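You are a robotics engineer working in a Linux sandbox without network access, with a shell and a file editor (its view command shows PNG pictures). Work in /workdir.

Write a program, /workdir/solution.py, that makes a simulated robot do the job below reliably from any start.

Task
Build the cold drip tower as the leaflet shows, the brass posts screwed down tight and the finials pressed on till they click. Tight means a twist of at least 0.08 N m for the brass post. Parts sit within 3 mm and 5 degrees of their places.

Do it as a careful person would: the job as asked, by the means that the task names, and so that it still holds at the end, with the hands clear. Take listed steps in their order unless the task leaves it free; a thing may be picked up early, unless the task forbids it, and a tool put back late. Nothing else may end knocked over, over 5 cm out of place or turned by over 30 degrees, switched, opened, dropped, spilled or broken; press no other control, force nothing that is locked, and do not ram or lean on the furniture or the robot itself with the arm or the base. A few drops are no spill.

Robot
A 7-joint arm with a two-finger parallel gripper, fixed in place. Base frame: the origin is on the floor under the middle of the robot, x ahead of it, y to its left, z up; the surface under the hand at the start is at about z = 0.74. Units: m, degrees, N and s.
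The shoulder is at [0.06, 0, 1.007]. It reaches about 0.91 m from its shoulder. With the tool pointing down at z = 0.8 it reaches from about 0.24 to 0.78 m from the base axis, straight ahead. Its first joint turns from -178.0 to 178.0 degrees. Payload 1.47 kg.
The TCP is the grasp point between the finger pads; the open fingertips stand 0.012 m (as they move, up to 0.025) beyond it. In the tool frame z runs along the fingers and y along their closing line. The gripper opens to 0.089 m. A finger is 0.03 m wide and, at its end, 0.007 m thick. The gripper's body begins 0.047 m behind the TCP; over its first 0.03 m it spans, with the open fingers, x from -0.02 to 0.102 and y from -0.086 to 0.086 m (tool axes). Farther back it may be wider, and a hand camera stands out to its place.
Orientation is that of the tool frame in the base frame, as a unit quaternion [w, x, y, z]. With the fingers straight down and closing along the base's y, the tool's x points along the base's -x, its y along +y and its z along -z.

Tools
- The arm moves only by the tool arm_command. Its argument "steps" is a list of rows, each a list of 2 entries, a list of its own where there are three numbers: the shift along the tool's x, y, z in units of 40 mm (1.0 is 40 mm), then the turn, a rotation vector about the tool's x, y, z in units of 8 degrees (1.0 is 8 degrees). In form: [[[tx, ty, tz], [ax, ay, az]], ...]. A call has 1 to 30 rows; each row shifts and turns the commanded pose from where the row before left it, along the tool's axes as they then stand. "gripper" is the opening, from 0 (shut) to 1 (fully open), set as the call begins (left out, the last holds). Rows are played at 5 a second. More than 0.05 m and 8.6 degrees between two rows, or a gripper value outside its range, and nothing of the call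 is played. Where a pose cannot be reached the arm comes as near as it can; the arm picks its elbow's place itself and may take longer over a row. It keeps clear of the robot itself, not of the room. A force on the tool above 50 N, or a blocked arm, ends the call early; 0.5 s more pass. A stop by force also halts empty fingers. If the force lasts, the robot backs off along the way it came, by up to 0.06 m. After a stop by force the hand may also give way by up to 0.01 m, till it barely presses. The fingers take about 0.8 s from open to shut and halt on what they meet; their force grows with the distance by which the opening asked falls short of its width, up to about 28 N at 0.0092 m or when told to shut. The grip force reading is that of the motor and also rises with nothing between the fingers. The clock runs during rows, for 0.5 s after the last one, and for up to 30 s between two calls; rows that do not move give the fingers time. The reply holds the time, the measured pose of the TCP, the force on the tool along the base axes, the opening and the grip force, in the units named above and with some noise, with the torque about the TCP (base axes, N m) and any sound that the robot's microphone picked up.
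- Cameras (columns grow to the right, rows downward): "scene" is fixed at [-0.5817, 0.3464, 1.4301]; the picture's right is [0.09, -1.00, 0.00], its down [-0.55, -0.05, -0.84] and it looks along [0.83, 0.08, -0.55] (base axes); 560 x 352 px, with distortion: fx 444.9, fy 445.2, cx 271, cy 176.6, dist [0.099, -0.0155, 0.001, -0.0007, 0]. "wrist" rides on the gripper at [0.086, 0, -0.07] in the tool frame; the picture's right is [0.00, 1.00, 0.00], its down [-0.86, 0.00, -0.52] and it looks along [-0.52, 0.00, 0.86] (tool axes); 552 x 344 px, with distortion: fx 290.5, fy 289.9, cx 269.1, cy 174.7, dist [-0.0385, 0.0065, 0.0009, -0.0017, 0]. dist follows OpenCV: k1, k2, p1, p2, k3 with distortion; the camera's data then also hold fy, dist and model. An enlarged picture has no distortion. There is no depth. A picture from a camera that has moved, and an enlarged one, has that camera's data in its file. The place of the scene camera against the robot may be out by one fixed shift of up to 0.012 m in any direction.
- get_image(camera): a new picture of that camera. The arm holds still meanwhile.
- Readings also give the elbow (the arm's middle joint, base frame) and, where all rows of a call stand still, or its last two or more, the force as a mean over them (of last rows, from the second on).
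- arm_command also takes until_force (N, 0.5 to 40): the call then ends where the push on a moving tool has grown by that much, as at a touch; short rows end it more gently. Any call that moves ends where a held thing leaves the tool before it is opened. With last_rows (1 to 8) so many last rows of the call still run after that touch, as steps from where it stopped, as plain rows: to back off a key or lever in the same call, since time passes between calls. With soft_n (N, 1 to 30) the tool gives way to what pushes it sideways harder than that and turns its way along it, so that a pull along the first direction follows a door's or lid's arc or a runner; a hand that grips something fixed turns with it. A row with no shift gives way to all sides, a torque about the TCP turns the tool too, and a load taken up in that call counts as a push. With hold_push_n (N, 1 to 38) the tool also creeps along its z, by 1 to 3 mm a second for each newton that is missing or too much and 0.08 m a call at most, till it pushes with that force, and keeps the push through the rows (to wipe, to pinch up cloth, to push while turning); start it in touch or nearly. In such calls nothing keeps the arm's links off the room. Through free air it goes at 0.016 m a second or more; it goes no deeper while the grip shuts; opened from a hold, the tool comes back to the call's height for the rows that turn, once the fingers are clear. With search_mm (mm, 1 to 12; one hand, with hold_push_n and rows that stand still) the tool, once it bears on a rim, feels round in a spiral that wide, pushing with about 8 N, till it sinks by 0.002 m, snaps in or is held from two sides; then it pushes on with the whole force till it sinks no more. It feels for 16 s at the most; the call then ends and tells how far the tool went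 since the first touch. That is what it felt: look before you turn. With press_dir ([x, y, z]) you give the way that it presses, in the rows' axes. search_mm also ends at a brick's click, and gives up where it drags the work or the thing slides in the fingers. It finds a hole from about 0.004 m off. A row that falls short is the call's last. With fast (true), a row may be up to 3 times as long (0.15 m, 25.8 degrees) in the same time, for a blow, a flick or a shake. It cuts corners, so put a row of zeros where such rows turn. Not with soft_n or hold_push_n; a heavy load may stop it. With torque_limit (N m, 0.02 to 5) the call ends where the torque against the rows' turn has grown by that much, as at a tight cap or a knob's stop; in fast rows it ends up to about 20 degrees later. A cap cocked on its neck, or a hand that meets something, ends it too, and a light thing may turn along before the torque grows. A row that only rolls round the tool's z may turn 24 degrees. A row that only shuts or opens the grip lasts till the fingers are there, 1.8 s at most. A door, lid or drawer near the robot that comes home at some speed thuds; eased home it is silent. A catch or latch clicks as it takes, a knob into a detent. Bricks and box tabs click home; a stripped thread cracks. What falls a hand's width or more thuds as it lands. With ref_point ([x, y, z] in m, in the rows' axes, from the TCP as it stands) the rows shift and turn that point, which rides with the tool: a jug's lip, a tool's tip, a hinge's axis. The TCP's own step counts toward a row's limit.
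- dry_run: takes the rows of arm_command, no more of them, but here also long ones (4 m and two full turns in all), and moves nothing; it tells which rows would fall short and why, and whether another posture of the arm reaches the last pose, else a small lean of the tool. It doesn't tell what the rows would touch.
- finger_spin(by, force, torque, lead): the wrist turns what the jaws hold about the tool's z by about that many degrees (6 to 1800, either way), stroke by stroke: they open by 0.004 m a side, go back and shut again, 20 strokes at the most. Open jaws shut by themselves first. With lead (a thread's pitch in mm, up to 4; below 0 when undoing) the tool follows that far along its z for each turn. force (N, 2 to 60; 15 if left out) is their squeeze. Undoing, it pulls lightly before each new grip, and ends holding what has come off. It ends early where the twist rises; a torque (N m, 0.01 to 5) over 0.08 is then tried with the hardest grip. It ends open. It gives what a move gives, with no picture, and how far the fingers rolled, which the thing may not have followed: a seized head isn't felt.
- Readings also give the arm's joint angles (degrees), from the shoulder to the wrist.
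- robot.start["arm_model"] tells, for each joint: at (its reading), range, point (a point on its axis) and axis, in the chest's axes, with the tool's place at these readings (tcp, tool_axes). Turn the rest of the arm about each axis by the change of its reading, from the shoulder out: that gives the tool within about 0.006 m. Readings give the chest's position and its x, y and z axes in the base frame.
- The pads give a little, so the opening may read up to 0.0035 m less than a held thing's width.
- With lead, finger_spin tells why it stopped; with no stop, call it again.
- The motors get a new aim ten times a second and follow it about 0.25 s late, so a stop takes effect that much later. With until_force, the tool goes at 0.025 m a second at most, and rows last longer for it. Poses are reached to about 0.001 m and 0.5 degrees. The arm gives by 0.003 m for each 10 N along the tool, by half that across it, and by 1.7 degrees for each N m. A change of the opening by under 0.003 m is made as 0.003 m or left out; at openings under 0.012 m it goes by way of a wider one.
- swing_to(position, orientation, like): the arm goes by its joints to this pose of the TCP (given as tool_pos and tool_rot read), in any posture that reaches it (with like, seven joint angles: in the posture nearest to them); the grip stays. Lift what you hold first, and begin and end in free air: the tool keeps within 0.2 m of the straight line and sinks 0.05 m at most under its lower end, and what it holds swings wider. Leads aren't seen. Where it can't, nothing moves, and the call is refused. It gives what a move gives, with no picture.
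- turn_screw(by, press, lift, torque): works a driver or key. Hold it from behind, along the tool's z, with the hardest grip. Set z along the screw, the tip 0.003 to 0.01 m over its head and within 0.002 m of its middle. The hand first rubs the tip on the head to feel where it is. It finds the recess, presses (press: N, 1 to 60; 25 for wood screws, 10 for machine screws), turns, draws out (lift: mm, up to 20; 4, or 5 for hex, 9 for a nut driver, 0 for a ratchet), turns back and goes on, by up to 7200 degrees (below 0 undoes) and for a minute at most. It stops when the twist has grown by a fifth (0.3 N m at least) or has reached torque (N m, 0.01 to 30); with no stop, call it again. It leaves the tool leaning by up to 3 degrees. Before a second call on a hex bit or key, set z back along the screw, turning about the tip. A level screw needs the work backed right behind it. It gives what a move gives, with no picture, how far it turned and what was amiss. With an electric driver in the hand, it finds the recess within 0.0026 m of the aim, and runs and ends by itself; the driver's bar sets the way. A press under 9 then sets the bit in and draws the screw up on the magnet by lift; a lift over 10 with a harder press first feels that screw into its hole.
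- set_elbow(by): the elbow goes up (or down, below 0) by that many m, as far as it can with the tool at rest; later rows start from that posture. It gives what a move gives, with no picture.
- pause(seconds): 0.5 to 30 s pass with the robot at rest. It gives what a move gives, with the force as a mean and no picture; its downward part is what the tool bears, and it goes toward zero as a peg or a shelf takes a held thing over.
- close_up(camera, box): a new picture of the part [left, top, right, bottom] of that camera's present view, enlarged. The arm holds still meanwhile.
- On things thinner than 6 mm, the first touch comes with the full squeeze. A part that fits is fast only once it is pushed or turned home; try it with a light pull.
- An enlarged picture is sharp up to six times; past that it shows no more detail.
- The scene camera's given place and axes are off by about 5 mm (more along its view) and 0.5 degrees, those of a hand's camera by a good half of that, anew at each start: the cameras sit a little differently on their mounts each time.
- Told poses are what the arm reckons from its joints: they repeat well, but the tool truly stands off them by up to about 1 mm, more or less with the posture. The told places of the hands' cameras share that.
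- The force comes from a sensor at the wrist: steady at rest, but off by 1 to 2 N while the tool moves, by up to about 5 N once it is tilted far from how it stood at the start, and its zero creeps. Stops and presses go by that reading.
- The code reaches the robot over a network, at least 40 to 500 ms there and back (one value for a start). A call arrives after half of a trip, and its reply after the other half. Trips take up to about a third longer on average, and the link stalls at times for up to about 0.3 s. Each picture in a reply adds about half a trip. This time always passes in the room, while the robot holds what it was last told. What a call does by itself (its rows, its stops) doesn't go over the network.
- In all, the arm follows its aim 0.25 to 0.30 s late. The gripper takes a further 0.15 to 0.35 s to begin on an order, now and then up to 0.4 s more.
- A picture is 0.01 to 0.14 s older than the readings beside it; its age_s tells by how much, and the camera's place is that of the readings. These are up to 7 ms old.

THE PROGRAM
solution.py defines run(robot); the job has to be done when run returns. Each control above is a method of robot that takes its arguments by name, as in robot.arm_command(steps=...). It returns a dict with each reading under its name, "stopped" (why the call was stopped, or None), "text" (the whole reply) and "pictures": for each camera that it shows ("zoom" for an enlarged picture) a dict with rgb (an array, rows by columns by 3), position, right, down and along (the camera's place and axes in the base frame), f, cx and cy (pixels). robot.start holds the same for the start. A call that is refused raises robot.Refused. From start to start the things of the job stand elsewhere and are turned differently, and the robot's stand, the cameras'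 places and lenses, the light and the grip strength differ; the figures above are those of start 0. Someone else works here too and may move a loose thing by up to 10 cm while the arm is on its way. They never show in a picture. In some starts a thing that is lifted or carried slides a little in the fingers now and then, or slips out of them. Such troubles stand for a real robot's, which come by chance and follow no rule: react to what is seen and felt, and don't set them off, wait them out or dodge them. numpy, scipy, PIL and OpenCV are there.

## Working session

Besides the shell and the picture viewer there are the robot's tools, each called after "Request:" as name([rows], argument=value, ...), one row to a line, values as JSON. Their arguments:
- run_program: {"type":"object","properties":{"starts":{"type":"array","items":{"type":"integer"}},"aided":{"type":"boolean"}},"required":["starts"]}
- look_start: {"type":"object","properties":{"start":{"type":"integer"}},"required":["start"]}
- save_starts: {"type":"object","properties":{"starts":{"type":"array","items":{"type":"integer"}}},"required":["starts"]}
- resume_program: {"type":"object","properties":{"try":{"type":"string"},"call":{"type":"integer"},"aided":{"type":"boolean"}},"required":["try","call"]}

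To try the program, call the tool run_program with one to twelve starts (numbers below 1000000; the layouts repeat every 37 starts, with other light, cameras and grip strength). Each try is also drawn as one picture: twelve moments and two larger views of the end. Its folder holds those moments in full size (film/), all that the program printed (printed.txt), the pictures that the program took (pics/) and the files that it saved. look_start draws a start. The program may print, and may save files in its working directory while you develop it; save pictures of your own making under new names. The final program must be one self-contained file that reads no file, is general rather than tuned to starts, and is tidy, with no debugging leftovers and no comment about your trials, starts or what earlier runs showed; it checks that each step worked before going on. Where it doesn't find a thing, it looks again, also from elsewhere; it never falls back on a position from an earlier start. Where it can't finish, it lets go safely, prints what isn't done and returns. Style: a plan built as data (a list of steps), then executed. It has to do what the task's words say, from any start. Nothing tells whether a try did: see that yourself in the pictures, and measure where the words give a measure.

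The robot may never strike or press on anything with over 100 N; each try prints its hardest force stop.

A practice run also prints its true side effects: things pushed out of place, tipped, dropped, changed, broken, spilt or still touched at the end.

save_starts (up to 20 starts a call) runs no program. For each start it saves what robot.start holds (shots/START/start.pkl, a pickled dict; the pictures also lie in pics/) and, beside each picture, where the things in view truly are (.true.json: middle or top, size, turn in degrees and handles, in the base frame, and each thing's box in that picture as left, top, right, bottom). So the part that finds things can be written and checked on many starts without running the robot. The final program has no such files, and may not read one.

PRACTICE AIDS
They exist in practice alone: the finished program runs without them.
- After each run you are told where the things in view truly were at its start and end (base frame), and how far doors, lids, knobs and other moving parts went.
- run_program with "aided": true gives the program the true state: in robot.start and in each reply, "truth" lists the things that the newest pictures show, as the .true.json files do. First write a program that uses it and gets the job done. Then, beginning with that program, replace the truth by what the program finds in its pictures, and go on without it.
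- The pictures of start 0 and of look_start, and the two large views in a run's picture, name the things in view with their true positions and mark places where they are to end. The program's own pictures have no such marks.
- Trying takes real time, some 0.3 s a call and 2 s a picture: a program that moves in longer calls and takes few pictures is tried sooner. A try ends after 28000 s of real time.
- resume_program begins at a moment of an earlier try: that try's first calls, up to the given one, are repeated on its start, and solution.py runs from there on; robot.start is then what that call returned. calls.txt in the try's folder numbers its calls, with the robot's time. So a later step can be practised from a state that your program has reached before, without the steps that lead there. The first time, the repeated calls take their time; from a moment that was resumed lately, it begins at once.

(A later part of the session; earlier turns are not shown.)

View /tmp/m.png

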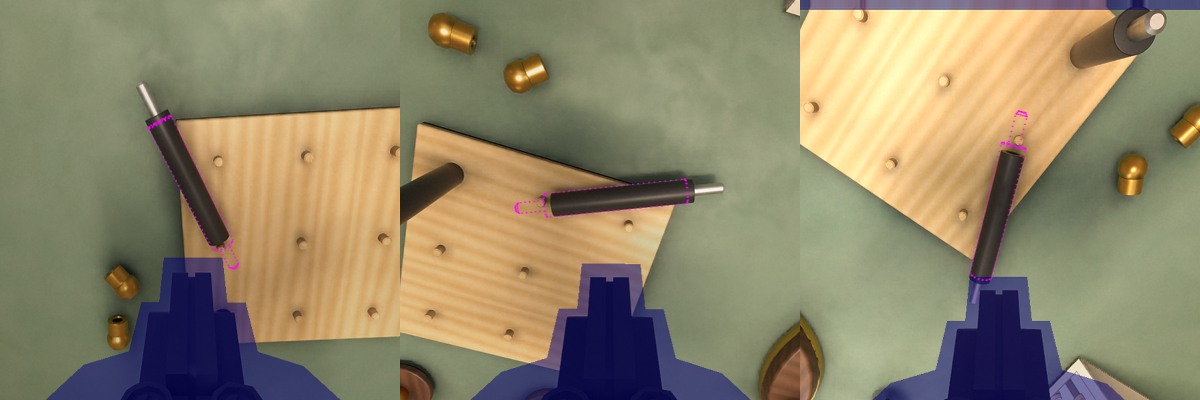

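```bash
cd /workdir && wc -l src/*.py && cat src/a_*.py
```

```text
  294 src/a_shapes.py
  231 src/b_vision.py
  189 src/c_search.py
  212 src/d_motion.py
  167 src/e_holds.py
  295 src/f_job.py
  311 src/g_build.py
   14 src/h_run.py
 1713 total
"""Builds the cold drip tower of the leaflet.

The wrist camera finds every thing by matching the edges of a model of it. The steps of PLAN are then done
one by one: look again, choose a hold that is free at both ends, carry, set down by touch, check.
Lengths are in metres and angles in degrees, except that shapes and holds are written in millimetres.
"""
from collections import Counter, namedtuple
from contextlib import suppress
from copy import copy
from dataclasses import dataclass, replace
from functools import cache, cached_property
from itertools import product

import cv2
import numpy as np
from scipy.ndimage import maximum_filter1d, uniform_filter1d
from scipy.spatial.transform import Rotation, Slerp

cv2.setNumThreads(1)

MM = 0.001
TABLE = 0.74
X, Y, Z = np.eye(3)


# ---------------------------------------------------------------- poses (4 x 4 matrices)

def shift(offset):
    pose = np.eye(4)
    pose[:3, 3] = offset
    return pose


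def turn(axis, degrees=1.0):
    pose = np.eye(4)
    pose[:3, :3] = Rotation.from_rotvec(np.radians(degrees) * np.asarray(axis)).as_matrix()
    return pose


def inverse(pose):
    return np.linalg.inv(pose)


def carry(poses, points):
    """The points as moved by a pose, or by each of several."""
    return points @ np.swapaxes(poses[..., :3, :3], -1, -2) + poses[..., None, :3, 3]


def norm(vectors):
    return np.linalg.norm(vectors, axis=-1)


def unit(vectors):
    return vectors / np.maximum(norm(vectors), 1e-12)[..., None]


def rotation_vector(start, end):
    return Rotation.from_matrix(start[:3, :3].T @ end[:3, :3]).as_rotvec(degrees=True)


def angle(a, b):
    return np.degrees(np.arccos(np.clip((unit(a) * unit(b)).sum(-1), -1, 1)))


def spread_out(items, count):
    """About that many of the items, from all over them."""
    return items[np.arange(len(items)) * 0.618 % 1 * len(items) < count]


def spaced(start, end, step):
    """Middles of equal pieces, none longer than step, of the line from start to end."""
    count = max(1, int(np.ceil(np.linalg.norm(np.subtract(end, start)) / step)))
    return np.linspace(start, end, 2 * count + 1)[1::2]


# ---------------------------------------------------------------- solids

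class Outline:
    """Signed distance to closed plane curves, negative inside."""
    MARGIN = 100

    def __init__(self, loops):
        corners = np.vstack(loops)
        self.cell = max(0.25, np.ptp(corners, axis=0).max() / 500)
        self.low = corners.min(0) - self.MARGIN
        size = ((corners.max(0) + self.MARGIN - self.low) / self.cell).astype(int)
        inside = np.zeros(size[::-1], np.uint8)
        cv2.fillPoly(inside, [np.int32(16 * (loop - self.low) / self.cell) for loop in loops], 1, shift=4)
        outer, inner = (cv2.distanceTransform(m, cv2.DIST_L2, 5) for m in (1 - inside, inside))
        self.table = np.float16((outer - inner + inside) * self.cell)

    def __call__(self, a, b):
        column, row = (((v / MM - low) / self.cell + 0.5).astype(int).clip(0, size - 1)
                       for v, low, size in zip((a, b), self.low, self.table.shape[::-1]))
        return self.table[row, column].astype(float) * MM


class Turned:
    """A body of revolution about z; the profile (r, z) runs with the material on its left.

    Each short piece of its edges is a row of four vectors: place, run, and the normals of the faces that meet.
    """

    def __init__(self, profile, place=np.eye(4), glass=False):
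        profile = np.array(profile, float)
        self.place, self.glass = place, glass
        self.outline = Outline([profile, profile * [-1, 1]])
        step = np.clip(np.ptp(profile, axis=0).max() / 20, 1.5, 4)
        normals = unit(np.diff(profile, axis=0))[:, ::-1] * [1, -1]
        edges = []
        for corner, before, after in zip(profile[1:], normals, normals[1:]):
            around = spaced(0, 2 * np.pi, min(step / corner[0], 0.4))
            level = self.swept([2 * np.pi * corner[0] / len(around), 0], around + np.pi / 2)
            edges.append([self.swept(corner, around), level, self.swept(before, around), self.swept(after, around)])
        around, half = np.radians(np.arange(0, 360, 7.5)), np.radians(3.75)
        for start, end, normal in zip(profile, profile[1:], normals):
            points = spaced(start, end, step)
            for point in points:
                edges.append([self.swept(point, around), self.swept((end - start) / len(points), around),
                              self.swept(normal, around - half), self.swept(normal, around + half)])
        self.edges = np.concatenate([np.stack(edge, 1) for edge in edges])

    @staticmethod
    def swept(point, around):
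        return np.column_stack([point[0] * np.cos(around), point[0] * np.sin(around), point[1] + 0 * around])

    def distance(self, points):
        return self.outline(np.hypot(points[..., 0], points[..., 1]), points[..., 2])


class Slab:
    """A plate from z = 0 to its thickness; the loops (x, y) run with the material on their left."""

    def __init__(self, loops, thickness, place=np.eye(4)):
        loops = [np.array(loop, float) for loop in loops]
        self.place, self.half, self.glass = place, thickness * MM / 2, False
        self.outline = Outline(loops)
        step = max(3, np.ptp(loops[0], axis=0).max() / 40)
        edges = []
        for loop in loops:
            corners = np.column_stack([loop, np.zeros(len(loop))])
            ends = np.roll(corners, -1, axis=0)
            normals = np.cross(unit(ends - corners), Z)
            for start, end, normal, before in zip(corners, ends, normals, np.roll(normals, 1, axis=0)):
                points, heights = spaced(start, end, step), spaced(0, thickness, step)
                for point in points:
                    edges.append([point, (end - start) / len(points), normal, -Z])
                    edges.append([point + thickness * Z, (end - start) / len(points), normal, Z])
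                edges += [[start + z * Z, thickness / len(heights) * Z, before, normal] for z in heights]
        self.edges = np.array(edges)

    def distance(self, points):
        beside = self.outline(points[..., 0], points[..., 1])
        above = np.abs(points[..., 2] - self.half) - self.half
        return np.minimum(np.maximum(beside, above), 0) + np.hypot(beside.clip(0), above.clip(0))


class Shape:
    """A solid made of pieces, and of faint ones that aren't looked for in pictures.

    It looks the same after a turn by `period` about z (0: after any turn).
    """

    def __init__(self, *pieces, faint=(), period=0):
        self.pieces, self.period = (*pieces, *faint), period
        edges = []
        for piece in pieces:
            placed = piece.edges @ piece.place[:3, :3].T
            placed[:, 0] = placed[:, 0] * MM + piece.place[:3, 3]
            edges.append(placed)
        self.points, self.ways, *self.normals = np.concatenate(edges).transpose(1, 0, 2)
        self.sharp = angle(*self.normals) > 35
        self.outward = unit(sum(self.normals))
        self.skin = self.points[np.unique(np.round(self.points / 0.006), axis=0, return_index=True)[1]]
        self.core = 0.35 * self.skin.mean(0) + 0.65 * spread_out(self.skin, 17)
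        self.filling = 0.15 * self.skin.mean(0) + 0.85 * spread_out(self.skin, 50)
        self.height = self.points[:, 2].max()
        self.radius = norm(self.points[:, :2]).max()
        self.size = np.hypot(2 * self.radius, self.height)

    def distance(self, points, with_glass=True):
        return np.min([piece.distance((points - piece.place[:3, 3]) @ piece.place[:3, :3])
                       for piece in self.pieces if with_glass or not piece.glass], axis=0)

    def resting(self, tilt):
        """Its pose on a level support at z = 0, with its middle over the origin."""
        pose = turn(Y, tilt) @ shift(-self.height / 2 * Z)
        return shift(-carry(pose, self.points)[:, 2].min() * Z) @ pose

    @cached_property
    def stable_tilts(self):
        """The tilts at which it stays on a level support; upright comes first."""
        tilts = [0]
        if not self.period:
            section = np.float32([norm(self.points[:, :2]), self.points[:, 2]]).T
            hull = cv2.approxPolyDP(cv2.convexHull(np.vstack([section, section * np.float32([-1, 1])])), 3e-4, True)
            mass = [0, self.skin[:, 2].mean()]
            for start, end in zip(hull[:, 0], np.roll(hull[:, 0], -1, axis=0)):
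                way = unit(end - start)
                tilt = np.degrees(np.arctan2(abs(way[1]), way[0]))
                footing = min(way @ (mass - start), way @ (end - mass))
                if way[1] > -0.01 and way[0] < 0.99 and footing > 0.1 * self.resting(tilt)[2, 3]:
                    tilts.append(tilt)
        return tilts

    def yaws(self, tilt, step):
        """Turns about the vertical, `step` apart, that give all the ways it can look at that tilt."""
        return spaced(0, self.period or (360 if 1 < tilt < 179 else 0), step)


@dataclass(eq=False)
class Thing:
    """A shape in a place; the origin of a part is the middle of its foot."""
    kind: str
    pose: np.ndarray

    @property
    def shape(self):
        return SHAPES[self.kind]

    @property
    def middle(self):
        return self.pose[:3, 3] + self.pose[:3, 2] * self.shape.height / 2

    @property
    def skin(self):
        return carry(self.pose, self.shape.skin)

    def distance(self, points, with_glass=True):
        return self.shape.distance((points - self.pose[:3, 3]) @ self.pose[:3, :3], with_glass)


def arc(radius, first, last, centre=(0, 0)):
    around = np.radians(spaced(first, last, min(20, 170 / radius)))
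    return np.column_stack([np.cos(around), np.sin(around)]) * radius + centre


def rectangle(left, near, right, far):
    return [(left, near), (right, near), (right, far), (left, far)]


def pegs(radius, height, feet):
    peg = Turned([(0, 0), (radius, 0), (radius, height - 1), (radius - 1, height), (0, height)])
    for foot in feet:
        peg.place = shift(np.array(foot) * MM)
        yield copy(peg)


def post(shoulder):
    top = shoulder + 23
    return Shape(Turned([(0, 14), (4.5, 14), (4.5, 0), (8.4, 0), (9, 0.6), (9, shoulder - 0.6), (8.4, shoulder),
                         (4, shoulder), (4, top - 2), (2.5, top), (0, top)]))


def yoke(bore):
    arm = np.vstack([arc(31.5, -60, -24.4), [(28.7, -13), (62, -13)], arc(13, -90, 90, (62, 0)),
                     [(62, 13), (28.7, 13)], arc(31.5, 24.4, 60)])
    thirds = [turn(Z, degrees)[:2, :2].T for degrees in (0, 120, 240)]
    holes = [arc(5, 360, 0, (62, 0)) @ third for third in thirds]
    return Shape(Slab([np.vstack([arm @ third for third in thirds]), arc(bore, 360, 0), *holes], 12), period=120)


CORNERS = [turn(Z, degrees) @ shift(62 * MM * X) for degrees in (0, 120, 240)]
SHAPES = {
    "base": Shape(Turned([(0, 0), (85, 0), (85, 22.5), (83.5, 24), (34.8, 24), (34.8, 30), (31, 30), (30, 24),
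                          (0, 24)]),
                  *pegs(4, 13.2, [corner[:3, 3] / MM + 24 * Z for corner in CORNERS]), period=120),
    "rack": Shape(Slab([rectangle(-100, -95, 100, 95)], 12),
                  faint=pegs(3.7, 8, product((-70, 0, 70), (-65, 0, 65), [12])), period=180),
    "leaflet": Shape(Slab([rectangle(-210, 0, 210, 300)], 3, turn(X, 60)),
                     Slab([rectangle(-210, 0, 210, 186)], 2), period=360),
    "robot": Shape(Turned([(0, 0), (70, 0), (70, 180), (95, 220), (95, 320), (0, 320)])),
    "cup": Shape(Turned([(0, 0), (30, 0), (30, 7), (16, 7), (16, 37), (10.5, 37), (10.5, 7), (0, 7)])),
    "brass post": post(88),
    "black post": post(105),
    "walnut yoke": yoke(17.7),
    "maple yoke": yoke(9.8),
    "flask": Shape(Turned([(0, 0), (26.5, 0), (28, 1.5), (28, 45.5), (20, 62), (20, 72), (17.3, 72), (17, 62),
                           (0, 62)])),
    "brew cylinder": Shape(Turned([(0, 0), (16.5, 0), (16.5, 14), (27, 14), (27, 68.5), (23.5, 68.5), (23.5, 18.5),
                                   (0, 18.5)], glass=True),
                           Turned([(27, 18), (27, 16), (27.7, 16), (27.7, 20), (27, 20), (27, 18)])),
    "sieve": Shape(Turned([(0, 0), (20.3, 0), (22, 2), (22, 34), (27, 34), (27, 42.6), (19.5, 42.8), (18.4, 41.7),
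                           (18.2, 3), (0, 3)])),
    "spreader": Shape(Turned([(0, 0), (17.5, 0), (17.5, 7.5), (24, 7.5), (24, 17), (0, 17)])),
    "finial": Shape(Turned([(0, 12), (4.3, 12), (4.3, 1.2), (5.5, 0), (8.5, 0), (9, 0.5), (9, 12.5), (8.5, 12.5),
                            (10.5, 16.5), (10.5, 22), (8, 27), (3.5, 29), (0, 29)])),
    "valve": Shape(Turned([(0, 0), (1.5, 0), (3, 13), (8, 13), (9, 14), (9, 30), (19, 30), (19, 38.4), (18.4, 39),
                           (6, 39), (6, 47.5), (4.5, 49), (0, 49)])),
    "water cylinder": Shape(Turned([(7, 5), (7, 0), (29, 0), (29, 10), (7, 10), (7, 5)]),
                            Turned([(29, 10), (29, 68), (26.3, 68), (26.3, 10)], glass=True)),
    "lid": Shape(Turned([(0, 0), (25, 0), (25, 6), (28.9, 6), (28.9, 11.8), (28, 13), (8, 13), (10, 19), (10, 27),
                         (8, 29), (0, 29)])),
}
```

```bash
cd /workdir && cat src/b_*.py src/c_*.py
```

```text
# ---------------------------------------------------------------- the hand

FINGER = np.array([(0, 0), (8, 0), (8, -19), (13, -19), (14, -36), (24, -40), (34, -55), (34, -75), (0, -75)]) * MM
FINGER_HALF_WIDTH = 0.016
WIDEST = 0.089


def fingertip(opening):
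    """How far the fingertips stand beyond the TCP: they swing on links of 55 mm."""
    return np.sqrt(0.055 ** 2 - (opening / 2 - 0.0089) ** 2) - 0.0294


def finger_sections(opening, outline, count):
    """Sections through both fingers, in the tool frame."""
    y, z = (outline + [opening / 2, fingertip(opening)]).T
    return np.array([np.column_stack([x + 0 * y, side * y, z]) for side in (-1, 1)
                     for x in np.linspace(-FINGER_HALF_WIDTH, FINGER_HALF_WIDTH, count)])


# ---------------------------------------------------------------- pictures

class View:
    """An undistorted picture of the wrist camera; `mount` corrects the camera's told place."""

    def __init__(self, picture, tool, opening, mount):
        self.rgb = np.uint8(picture["rgb"])
        self.f, self.centre = picture["f"], np.array([picture["cx"], picture["cy"]])
        self.told, self.mount = camera_pose(picture), mount
        self.pose = self.told @ mount
        self.fields = {}
        blocked = np.ones(self.rgb.shape[:2], np.uint8)
        blocked[3:-3, 3:-3] = 0
        grown = FINGER + 0.001 * np.sign(FINGER - [0.004, -0.01])
        for section in carry(tool, finger_sections(opening, grown, 17)):
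            cv2.fillPoly(blocked, [np.int32(self.project(section))], 1)
        self.open = cv2.dilate(blocked, np.ones((5, 5))) == 0

    @property
    def eye(self):
        return self.pose[:3, 3]

    def project(self, points):
        local = (points - self.eye) @ self.pose[:3, :3]
        return local[..., :2] / local[..., 2:].clip(0.01) * self.f + self.centre

    def across(self, points, ways):
        """Vectors in the picture, square to the edges that run through these points and as long as they look."""
        return (self.project(points + MM * ways) - self.project(points))[:, ::-1] * [1, -1]

    def pixel_size(self, point):
        return max(0.01, (point - self.eye) @ self.pose[:3, 2]) / self.f

    def shows(self, points):
        return lookup(self.open, self.project(points))

    def edge_field(self, scale):
        """Per pixel: the doubled direction of its edge, as long as the edge is clear, and whether it is in sight."""
        if scale not in self.fields:
            small = cv2.resize(np.float32(self.rgb), None, fx=1 / scale, fy=1 / scale, interpolation=cv2.INTER_AREA)
            small = cv2.GaussianBlur(np.sqrt(small + 20), (0, 0), 0.7)
            small -= 0.6 * small.mean(2, keepdims=True)
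            gx, gy = (cv2.Sobel(small, -1, *order, scale=0.125) for order in ((1, 0), (0, 1)))
            xx, yy, xy = (cv2.GaussianBlur((a * b).sum(2), (0, 0), 0.7) for a, b in ((gx, gx), (gy, gy), (gx, gy)))
            energy = xx + yy + 4 * np.percentile(xx + yy, 30) + 0.0015
            sight = cv2.resize(np.float32(self.open), small.shape[1::-1], interpolation=cv2.INTER_AREA) > 0.99
            self.fields[scale] = np.int8(np.round(100 * np.dstack([xx - yy, 2 * xy, energy]) * (sight / energy)[..., None]))
        return self.fields[scale]

    def without(self, things):
        """The same view with the pixels of these things out of sight."""
        view, free = copy(self), np.uint8(self.open)
        for thing in things:
            if self.shows(thing.skin).any():
                cv2.fillConvexPoly(free, cv2.convexHull(np.int32(self.project(thing.skin) + 0.5)), 0)
        view.open = cv2.erode(free, np.ones((3, 3))) > 0
        return view

    @cached_property
    def soft(self):
        """The picture at half its size."""
        return cv2.pyrDown(self.rgb)


def colour(rgb):
    """The logarithms of green over red, of green over blue, and of green."""
    logs = np.log(rgb + np.float32(4))
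    return logs[..., 1:2] - logs[..., [0, 2, 1]] * np.float32([1, 1, 0])


def camera_pose(picture):
    pose = shift(picture["position"])
    pose[:3, :3] = Rotation.from_matrix(np.column_stack([picture[k] for k in ("right", "down", "along")])).as_matrix()
    return pose


def lookup(image, pixels):
    column, row = ((pixels[..., i] + 0.5).astype(np.int32).clip(0, image.shape[1 - i] - 1) for i in (0, 1))
    return image[row, column]


def stitched(whole, tiles):
    """The whole picture at twice its size, with the detail of the enlarged tiles."""
    sharp = dict(whole, f=2 * whole["f"], cx=2 * whole["cx"], cy=2 * whole["cy"])
    size = 2 * np.array(whole["rgb"].shape[1::-1])

    def laid(picture, image):
        scale = sharp["f"] / picture["f"]
        onto = [[scale, 0, sharp["cx"] - scale * picture["cx"]], [0, scale, sharp["cy"] - scale * picture["cy"]]]
        return cv2.warpAffine(np.float32(image), np.array(onto), size, flags=cv2.INTER_CUBIC)

    coarse = laid(whole, whole["rgb"])
    total, weights = 0.01 * coarse, 0.01
    for tile in tiles:
        inner = np.pad(np.ones(np.array(tile["rgb"].shape[:2]) - 6, np.uint8), 3)
        weight = laid(tile, cv2.distanceTransform(inner, cv2.DIST_C, 3).clip(0, 30))[..., None].clip(0)
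        detail = laid(tile, tile["rgb"])
        total = total + weight * detail * (coarse * weight).sum((0, 1)) / (detail * weight).sum((0, 1))
        weights = weights + weight
    return dict(sharp, rgb=(total / weights + 0.5).clip(0, 255))


# ---------------------------------------------------------------- matching models to pictures

def hidden(points, eye, blockers):
    rays, behind = unit(eye - points), np.zeros(len(points), bool)
    for blocker in blockers:
        reach = blocker.shape.size / 2
        nearest = ((blocker.middle - points) * rays).sum(1)
        near = (norm(points + nearest[:, None] * rays - blocker.middle) < reach) & (nearest > -reach) & ~behind
        if near.any():
            steps = (nearest[near, None] + spaced(-reach, reach, max(0.0025, reach / 25))).clip(0)
            depths = blocker.distance(points[near, None] + steps[..., None] * rays[near, None], with_glass=False)
            behind[near] = depths.min(1) < -0.0001
    return behind


def contour(thing, eye, blockers=(), most=400):
    """Points on the edges that the thing shows to the eye, and the edges' runs; those within its outline count less."""
    shape, axes = thing.shape, thing.pose[:3, :3]
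    toward = (eye - thing.pose[:3, 3]) @ axes - shape.points
    first, second = (np.einsum("ij,ij->i", normals, toward) > 0 for normals in shape.normals)
    drawn = spread_out(np.flatnonzero((first != second) | (shape.sharp & first)), most)
    lifted = carry(thing.pose, shape.points[drawn] + 0.0006 * shape.outward[drawn])
    seen = ~hidden(lifted, eye, [thing, *(other for other in blockers if other is not thing)])
    drawn, lifted = drawn[seen], lifted[seen]
    inner = (first & second)[drawn] | hidden(lifted, 2 * lifted - eye, [thing])
    return carry(thing.pose, shape.points[drawn]), shape.ways[drawn] @ axes.T * np.where(inner, 0.25, 1)[:, None]


def agreement(thing, views, blockers=(), offsets=np.zeros((1, 3)), slack=0.001, fewest=0.3):
    """For each shift of the thing: how well the pictures show its edges, from 0 (by chance) to 1.

    With less of it in sight than `fewest` whole contours, the value falls off.
    """
    total, sight = np.zeros((2, len(offsets)))
    for view in views:
        if not view.shows(thing.skin[::10]).any():
            continue
        points, ways = contour(thing, view.eye, blockers, 400 if len(offsets) < 30 else 130)
        if len(points) < 8:
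            continue
        across, pixels = view.across(points, ways), view.project(points + offsets[:, None])
        (nx, ny), weights = unit(across).T, norm(across) / norm(across).sum() * lookup(view.open, pixels)
        scale = 2 ** (round(2 * np.log2(max(1, slack / view.pixel_size(thing.middle)))) / 2)
        doubled_x, doubled_y, clear = np.moveaxis(lookup(view.edge_field(scale), (pixels + 0.5) / scale - 0.5), -1, 0)
        total += (weights * (doubled_x * (nx * nx - ny * ny) + doubled_y * (2 * nx * ny))).sum(1) / 100
        sight += (weights * clear).sum(1) / 100
    return total / np.maximum(sight, fewest)


def nearest_edges(view, pixels, across, reach):
    """How far along `across` the likeliest edge lies from each pixel, and how clear it is."""
    steps = np.arange(-int(2 * reach) - 4, int(2 * reach) + 5) / 2
    line = np.float32(pixels[:, None] + steps[:, None] * across[:, None])
    side = np.float32(across[:, None, ::-1] * [1, -1])
    colours = np.mean([cv2.remap(view.rgb, line + k * side, None, cv2.INTER_CUBIC) for k in range(-2, 3)], axis=0)
    colours = cv2.GaussianBlur(colours, (5, 1), 1.0)
    slope = norm(colours[:, 2:] - colours[:, :-2])
    before, middle, after = slope[:, :-2], slope[:, 1:-1], slope[:, 2:]
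    places = steps[2:-2] + (before - after) / np.minimum(before - 2 * middle + after, -1e-6) / 4
    clear = np.where((middle >= before) & (middle > after), middle ** 2 / (middle ** 2 + 50), 0)
    best = np.argmax(clear * np.exp(-2 * (places.clip(-99, 99) / reach) ** 2), axis=1)
    rows = np.arange(len(best))
    return places[rows, best].clip(-reach, reach), clear[rows, best]


def screw(values):
    return shift(values[:3]) @ turn(np.degrees(values[3:]))


def freedom(shifts, turns):
    """Spreads of a pose: along three axes in mm, about them in degrees."""
    return np.r_[np.multiply(shifts, MM), np.radians(turns)] + 1e-9


RIGID = freedom((0, 0, 0), (0, 0, 0))


def fit(things, views, spread, blockers=(), axes=np.eye(3), reaches=(3, 2, 1.3, 0.8, 0.6), mount_spread=RIGID):
    """Moves the things as one body onto the pictures' edges. Returns what the camera's mount is off by."""
    spreads, moved, mount = np.r_[spread, mount_spread], np.zeros(12), np.eye(4)
    for reach in reaches:
        frame = shift(np.mean([thing.middle for thing in things], axis=0))
        frame[:3, :3] = axes
        slopes, gaps, weights = [np.zeros((0, 12))], [[]], [[]]
        for view, thing in product(views, things):
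            points, ways = contour(thing, view.eye, [*blockers, *things])
            shown = view.shows(points)
            if shown.sum() < 5:
                continue
            points, across = points[shown], unit(view.across(points[shown], ways[shown]))
            pixels, size = view.project(points), view.pixel_size(thing.middle)
            span = max(1.5, reach * MM / size)
            gap, clear = nearest_edges(view, pixels, across, span)
            normal = np.column_stack([across, -(across * (pixels - view.centre)).sum(1) / view.f])
            pull = normal @ view.pose[:3, :3].T * (view.f / ((points - view.eye) @ view.pose[:3, 2]))[:, None]
            slopes.append(np.hstack([pull @ axes, np.cross(points - frame[:3, 3], pull) @ axes,
                                     -pull @ view.pose[:3, :3], -np.cross(points - view.eye, pull) @ view.pose[:3, :3]]))
            gaps.append(gap)
            weights.append(clear / (1 + (2.5 * gap / span) ** 2) / (1 + (0.0008 / size) ** 2))
        slope, gap, weight = np.vstack(slopes) * spreads, np.concatenate(gaps), np.concatenate(weights)
        step = np.linalg.solve(slope.T * weight @ slope + np.eye(12), slope.T * weight @ gap - moved / spreads) * spreads
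        moved += step
        for thing in things:
            thing.pose = frame @ screw(step[:6]) @ inverse(frame) @ thing.pose
        mount = mount @ screw(step[6:])
        for view in views:
            view.pose = view.pose @ screw(step[6:])
    return mount


# ---------------------------------------------------------------- finding things

# How many there are of each kind, in the order of the search; its colour against the table's; how much that varies.
Kind = namedtuple("Kind", "count colour spread")
KINDS = {
    "base": Kind(1, (-0.39, 0.02, -0.37), 1.2),
    "leaflet": Kind(1, (-0.19, -0.05, 0.41), 1.0),
    "rack": Kind(1, (-0.31, 0.17, 0.23), 1.0),
    "walnut yoke": Kind(1, (-0.38, 0.02, -0.33), 1.0),
    "maple yoke": Kind(1, (-0.29, 0.15, 0.33), 1.0),
    "spreader": Kind(1, (-0.12, -0.15, 0.48), 0.8),
    "flask": Kind(1, (-0.47, 0.41, -0.57), 1.3),
    "cup": Kind(1, (-0.34, 0.24, -0.14), 1.5),
    "lid": Kind(1, (-0.45, 0.15, -0.58), 1.5),
    "water cylinder": Kind(1, (-0.12, 0.08, -0.36), 1.6),
    "sieve": Kind(1, (-0.15, -0.13, -0.15), 1.3),
    "brew cylinder": Kind(1, (-0.03, -0.06, -0.12), 1.0),
    "black post": Kind(3, (-0.28, 0.11, -1.05), 1.2),
    "brass post": Kind(3, (-0.55, 0.89, -0.22), 1.7),
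    "valve": Kind(1, (-0.40, 0.68, -0.11), 1.8),
    "finial": Kind(3, (-0.39, 0.71, -0.19), 1.6),
}
USUAL_TILTS = {"finial": [84, 0], "valve": [0, 60]}
SUPPORTS = {"rack": 0.012, "base": 0.024}
LEVEL = freedom((2, 2, 0), (0, 0, 4))
LYING = freedom((2, 2, 0.7), (3, 3, 5))
SEEN, FAINT, GONE = 0.5, 0.4, 0.12


def grid(low, high, step, height=TABLE):
    xs, ys = (spaced(a, b, step * 1.0001) for a, b in zip(low, high))
    return np.stack(np.meshgrid(xs, ys, height, indexing="ij"), -1).reshape(-1, 3)


def overlap(first, second, depth=0.004):
    apart = norm(first.middle - second.middle)
    if apart > (first.shape.size + second.shape.size) / 2:
        return False
    return apart < 0.012 or min(first.distance(second.skin).min(), second.distance(first.skin).min()) < -depth


def in_sight(thing, views, blockers):
    """How many times over the views would show the thing."""
    probes = carry(thing.pose, thing.shape.core)
    return sum((view.shows(probes) & ~hidden(probes, view.eye, blockers)).mean() for view in views)


def settle(thing, views, known, reach, fewest):
    """Fits a loose thing to the views, a lying one also end for end; returns how well it then agrees."""
    views = [view for view in views if view.shows(thing.skin[::10]).any()]
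    lying = abs(thing.pose[2, 2]) < 0.999
    rivals = [Thing(thing.kind, shift(thing.middle) @ turn(Z, yaw) @ shift(-thing.middle) @ thing.pose)
              for yaw in (0, 180)[:1 + lying]]
    for rival in rivals:
        fit([rival], views, (LYING if lying else LEVEL) * np.clip(len(views), 1, 2), known, reaches=np.geomspace(reach, 0.8, 7))
    values = [agreement(rival, views, known, fewest=fewest)[0] for rival in rivals]
    thing.pose = rivals[np.argmax(values)].pose
    return max(values)


def slid(thing, view, pinch, downs):
    """The held thing as the view shows it, and how well that agrees.

    It may have slid in one of the directions `downs`, or swung about the y axis of the frame `pinch`.
    """
    lengths, rough = np.arange(0, 0.024, 0.0008), []
    for swing, down in product(range(-32, 33, 2), downs):
        trial = Thing(thing.kind, pinch @ turn(Y, swing) @ inverse(pinch) @ thing.pose)
        costs = 0.04 + 4 * lengths + 0.006 * abs(swing)
        values = agreement(trial, [view], (), np.outer(lengths, down), 0.001) - costs
        best = values.argmax()
        rough.append((values[best], costs[best], Thing(thing.kind, shift(lengths[best] * down) @ trial.pose)))
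    matches = []
    for _, cost, trial in [(0, 0, copy(thing)), *sorted(rough, key=lambda match: -match[0])[:8]]:
        fit([trial], [view], freedom((0.2, 0.3, 0.2), (0.5, 0.8, 0.5)), (), pinch[:3, :3], (1.5, 1, 0.7, 0.5))
        matches.append((trial, agreement(trial, [view], slack=0.0005)[0] - cost))
    return max(matches, key=lambda match: match[1])


class Tabletop:
    """The green top as a set of pictures shows it."""

    def __init__(self, views):
        samples = colour(np.vstack([view.rgb[view.open][::200] for view in views]))
        self.colour = np.median(samples[samples[:, 0] > np.percentile(samples[:, 0], 80)], axis=0)
        for _ in range(3):
            self.colour = np.median(samples[self.green(samples)], axis=0)
        spots = grid((-0.4, -1), (1.1, 1), 0.01)
        mask = np.uint8(self.bare(spots, views)).reshape(150, 200)
        _, labels, stats, _ = cv2.connectedComponentsWithStats(cv2.morphologyEx(mask, cv2.MORPH_OPEN, np.ones((3, 3))))
        top = labels.ravel() == 1 + stats[1:, cv2.CC_STAT_AREA].argmax()
        self.corners = cv2.boxPoints(cv2.minAreaRect(np.float32(spots[top, :2])))

    def green(self, colours):
        return norm((colours - self.colour) / [0.09, 0.22, 2]) < 1

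    def bare(self, spots, views):
        """Whether most of the views that show each spot see the top there."""
        return 0 < sum(view.shows(spots) * (2 * self.green(colour(lookup(view.soft, view.project(spots) / 2))) - 1)
                       for view in views)

    def inset(self, spots):
        """How far the spots lie within the top's edge."""
        inward = unit(np.roll(self.corners, -1, axis=0) - self.corners)
        return np.min([(spots[..., :2] - corner) @ way for corner, way in zip(self.corners, inward)], axis=0)


class Search:
    """Looks through pictures for one kind of thing, resting on the table, the rack or the base."""

    def __init__(self, kind, views, top, known):
        self.kind, self.shape, self.top, self.known = kind, SHAPES[kind], top, known
        opaque = [thing for thing in known if not thing.shape.period and not thing.kind.endswith("cylinder")]
        self.views = views = [view.without(opaque) for view in views]
        self.slack = np.clip(min(self.shape.size / 25, self.shape.radius / 4), 0.002, 0.013)
        self.fewest = min(1.2, 0.6 * len(views))
        self.share = 0.38 / KINDS[kind].spread
        self.masks = {view: view.open[::2, ::2] * (2 * np.int8(self.coloured(view.soft)) - 1) for view in views}

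    def coloured(self, rgb):
        """Which pixels have the kind's colour; glaring ones have lost much of theirs, unless the kind is dark."""
        _, usual, spread = KINDS[self.kind]
        glare = np.interp(rgb.max(-1), (180, 250), (0, 1.3)) * (usual[2] > 0)
        return norm((colour(rgb) - self.top.colour - usual) / [0.13, 0.25, 0.7]) < spread + glare

    def find(self, centre, radius, tilts, count, least, rises=(0,)):
        """Up to `count` things within the radius of the centre, the best matches first."""
        leads = [lead for spots in self.patches(centre, radius, rises) for tilt in tilts
                 for lead in self.leads(spots, tilt)]
        leads.sort(key=lambda lead: -lead[0])
        matches, found, near = [], [], 0.6 * self.shape.radius + 0.005
        while leads and len(matches) < 6 + 6 * count + len(tilts):
            same = [thing for _, thing in leads if norm(thing.middle - leads[0][1].middle) < near]
            leads = [lead for lead in leads if norm(lead[1].middle - same[0].middle) >= near]
            if not any(overlap(same[0], other, 0.008) for other in self.known if other.kind not in SUPPORTS):
                matches += [(settle(thing, self.views, self.known, 1.5 * self.slack / MM, self.fewest), thing)
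                            for thing in same[:3]]
        matches.sort(key=lambda match: -match[0])
        self.matches = matches  #DEV
        for value, thing in matches:
            if value > least and len(found) < count and not any(overlap(thing, other) for other in self.known + found):
                found.append(thing)
        return found

    def patches(self, centre, radius, rises):
        """The places to try, in sets so small that a thing looks alike all over each."""
        side = 40 * self.slack
        for middle in grid(centre[:2] - radius, centre[:2] + radius, side):
            spots = middle + grid([-side / 2] * 2, [side / 2] * 2, 1.5 * self.slack, 0)
            spots = spots[(norm(spots[:, :2] - centre[:2]) < radius) & (self.top.inset(spots) > -0.005)]
            for thing in self.known:
                if thing.kind in SUPPORTS:
                    spots[thing.distance(spots + 0.006 * Z) < 0, 2] = thing.pose[2, 3] + SUPPORTS[thing.kind]
                elif len(spots) and norm(thing.middle - middle) < thing.shape.size + side:
                    spots = spots[thing.distance(spots + 0.006 * Z) > 0.004]
            spots = np.vstack([spots + rise * Z for rise in rises])
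            if len(spots):
                yield spots[spots[:, 2] > TABLE - 0.002]

    def shares(self, spots, probes, views):
        """For each spot: the share of the probes in sight that have the kind's colour."""
        found = np.array([lookup(self.masks[view], view.project(spots[:, None] + probes) / 2) for view in views])
        return (found == 1).sum((0, 2)) / np.maximum((found != 0).sum((0, 2)), 0.6 * len(probes))

    def alike(self, spots, probes, views):
        return spots[self.shares(spots, probes, views) > self.share]

    def leads(self, spots, tilt):
        """Pairs of rough agreement, in edges and in colour, and thing."""
        views = [view for view in self.views if view.shows(np.vstack([spots, spots + self.shape.height * Z])).any()]
        rest, yaws = self.shape.resting(tilt), self.shape.yaws(tilt, np.degrees(4 * self.slack / self.shape.size))
        if views and tilt and len(yaws) > 1:
            spots = self.alike(spots, carry(rest, self.shape.height / 2 * Z + 0.004 * np.eye(3)), views)
        for yaw in yaws if views and len(spots) else ():
            pose = turn(Z, yaw) @ rest
            here = self.alike(spots, carry(pose, self.shape.core), views)
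            if not len(here):
                continue
            middle = here.mean(0)
            edges = agreement(Thing(self.kind, shift(middle) @ pose), views, (), here - middle, self.slack, self.fewest)
            here, edges = here[edges > 0.2], edges[edges > 0.2]
            values = edges + self.shares(here, carry(pose, self.shape.filling), views)
            for _ in range(3):
                if values.any():
                    best = here[values.argmax()]
                    yield values.max(), Thing(self.kind, shift(best) @ pose)
                    values[norm(here - best) < 2 * self.shape.radius] = 0
```

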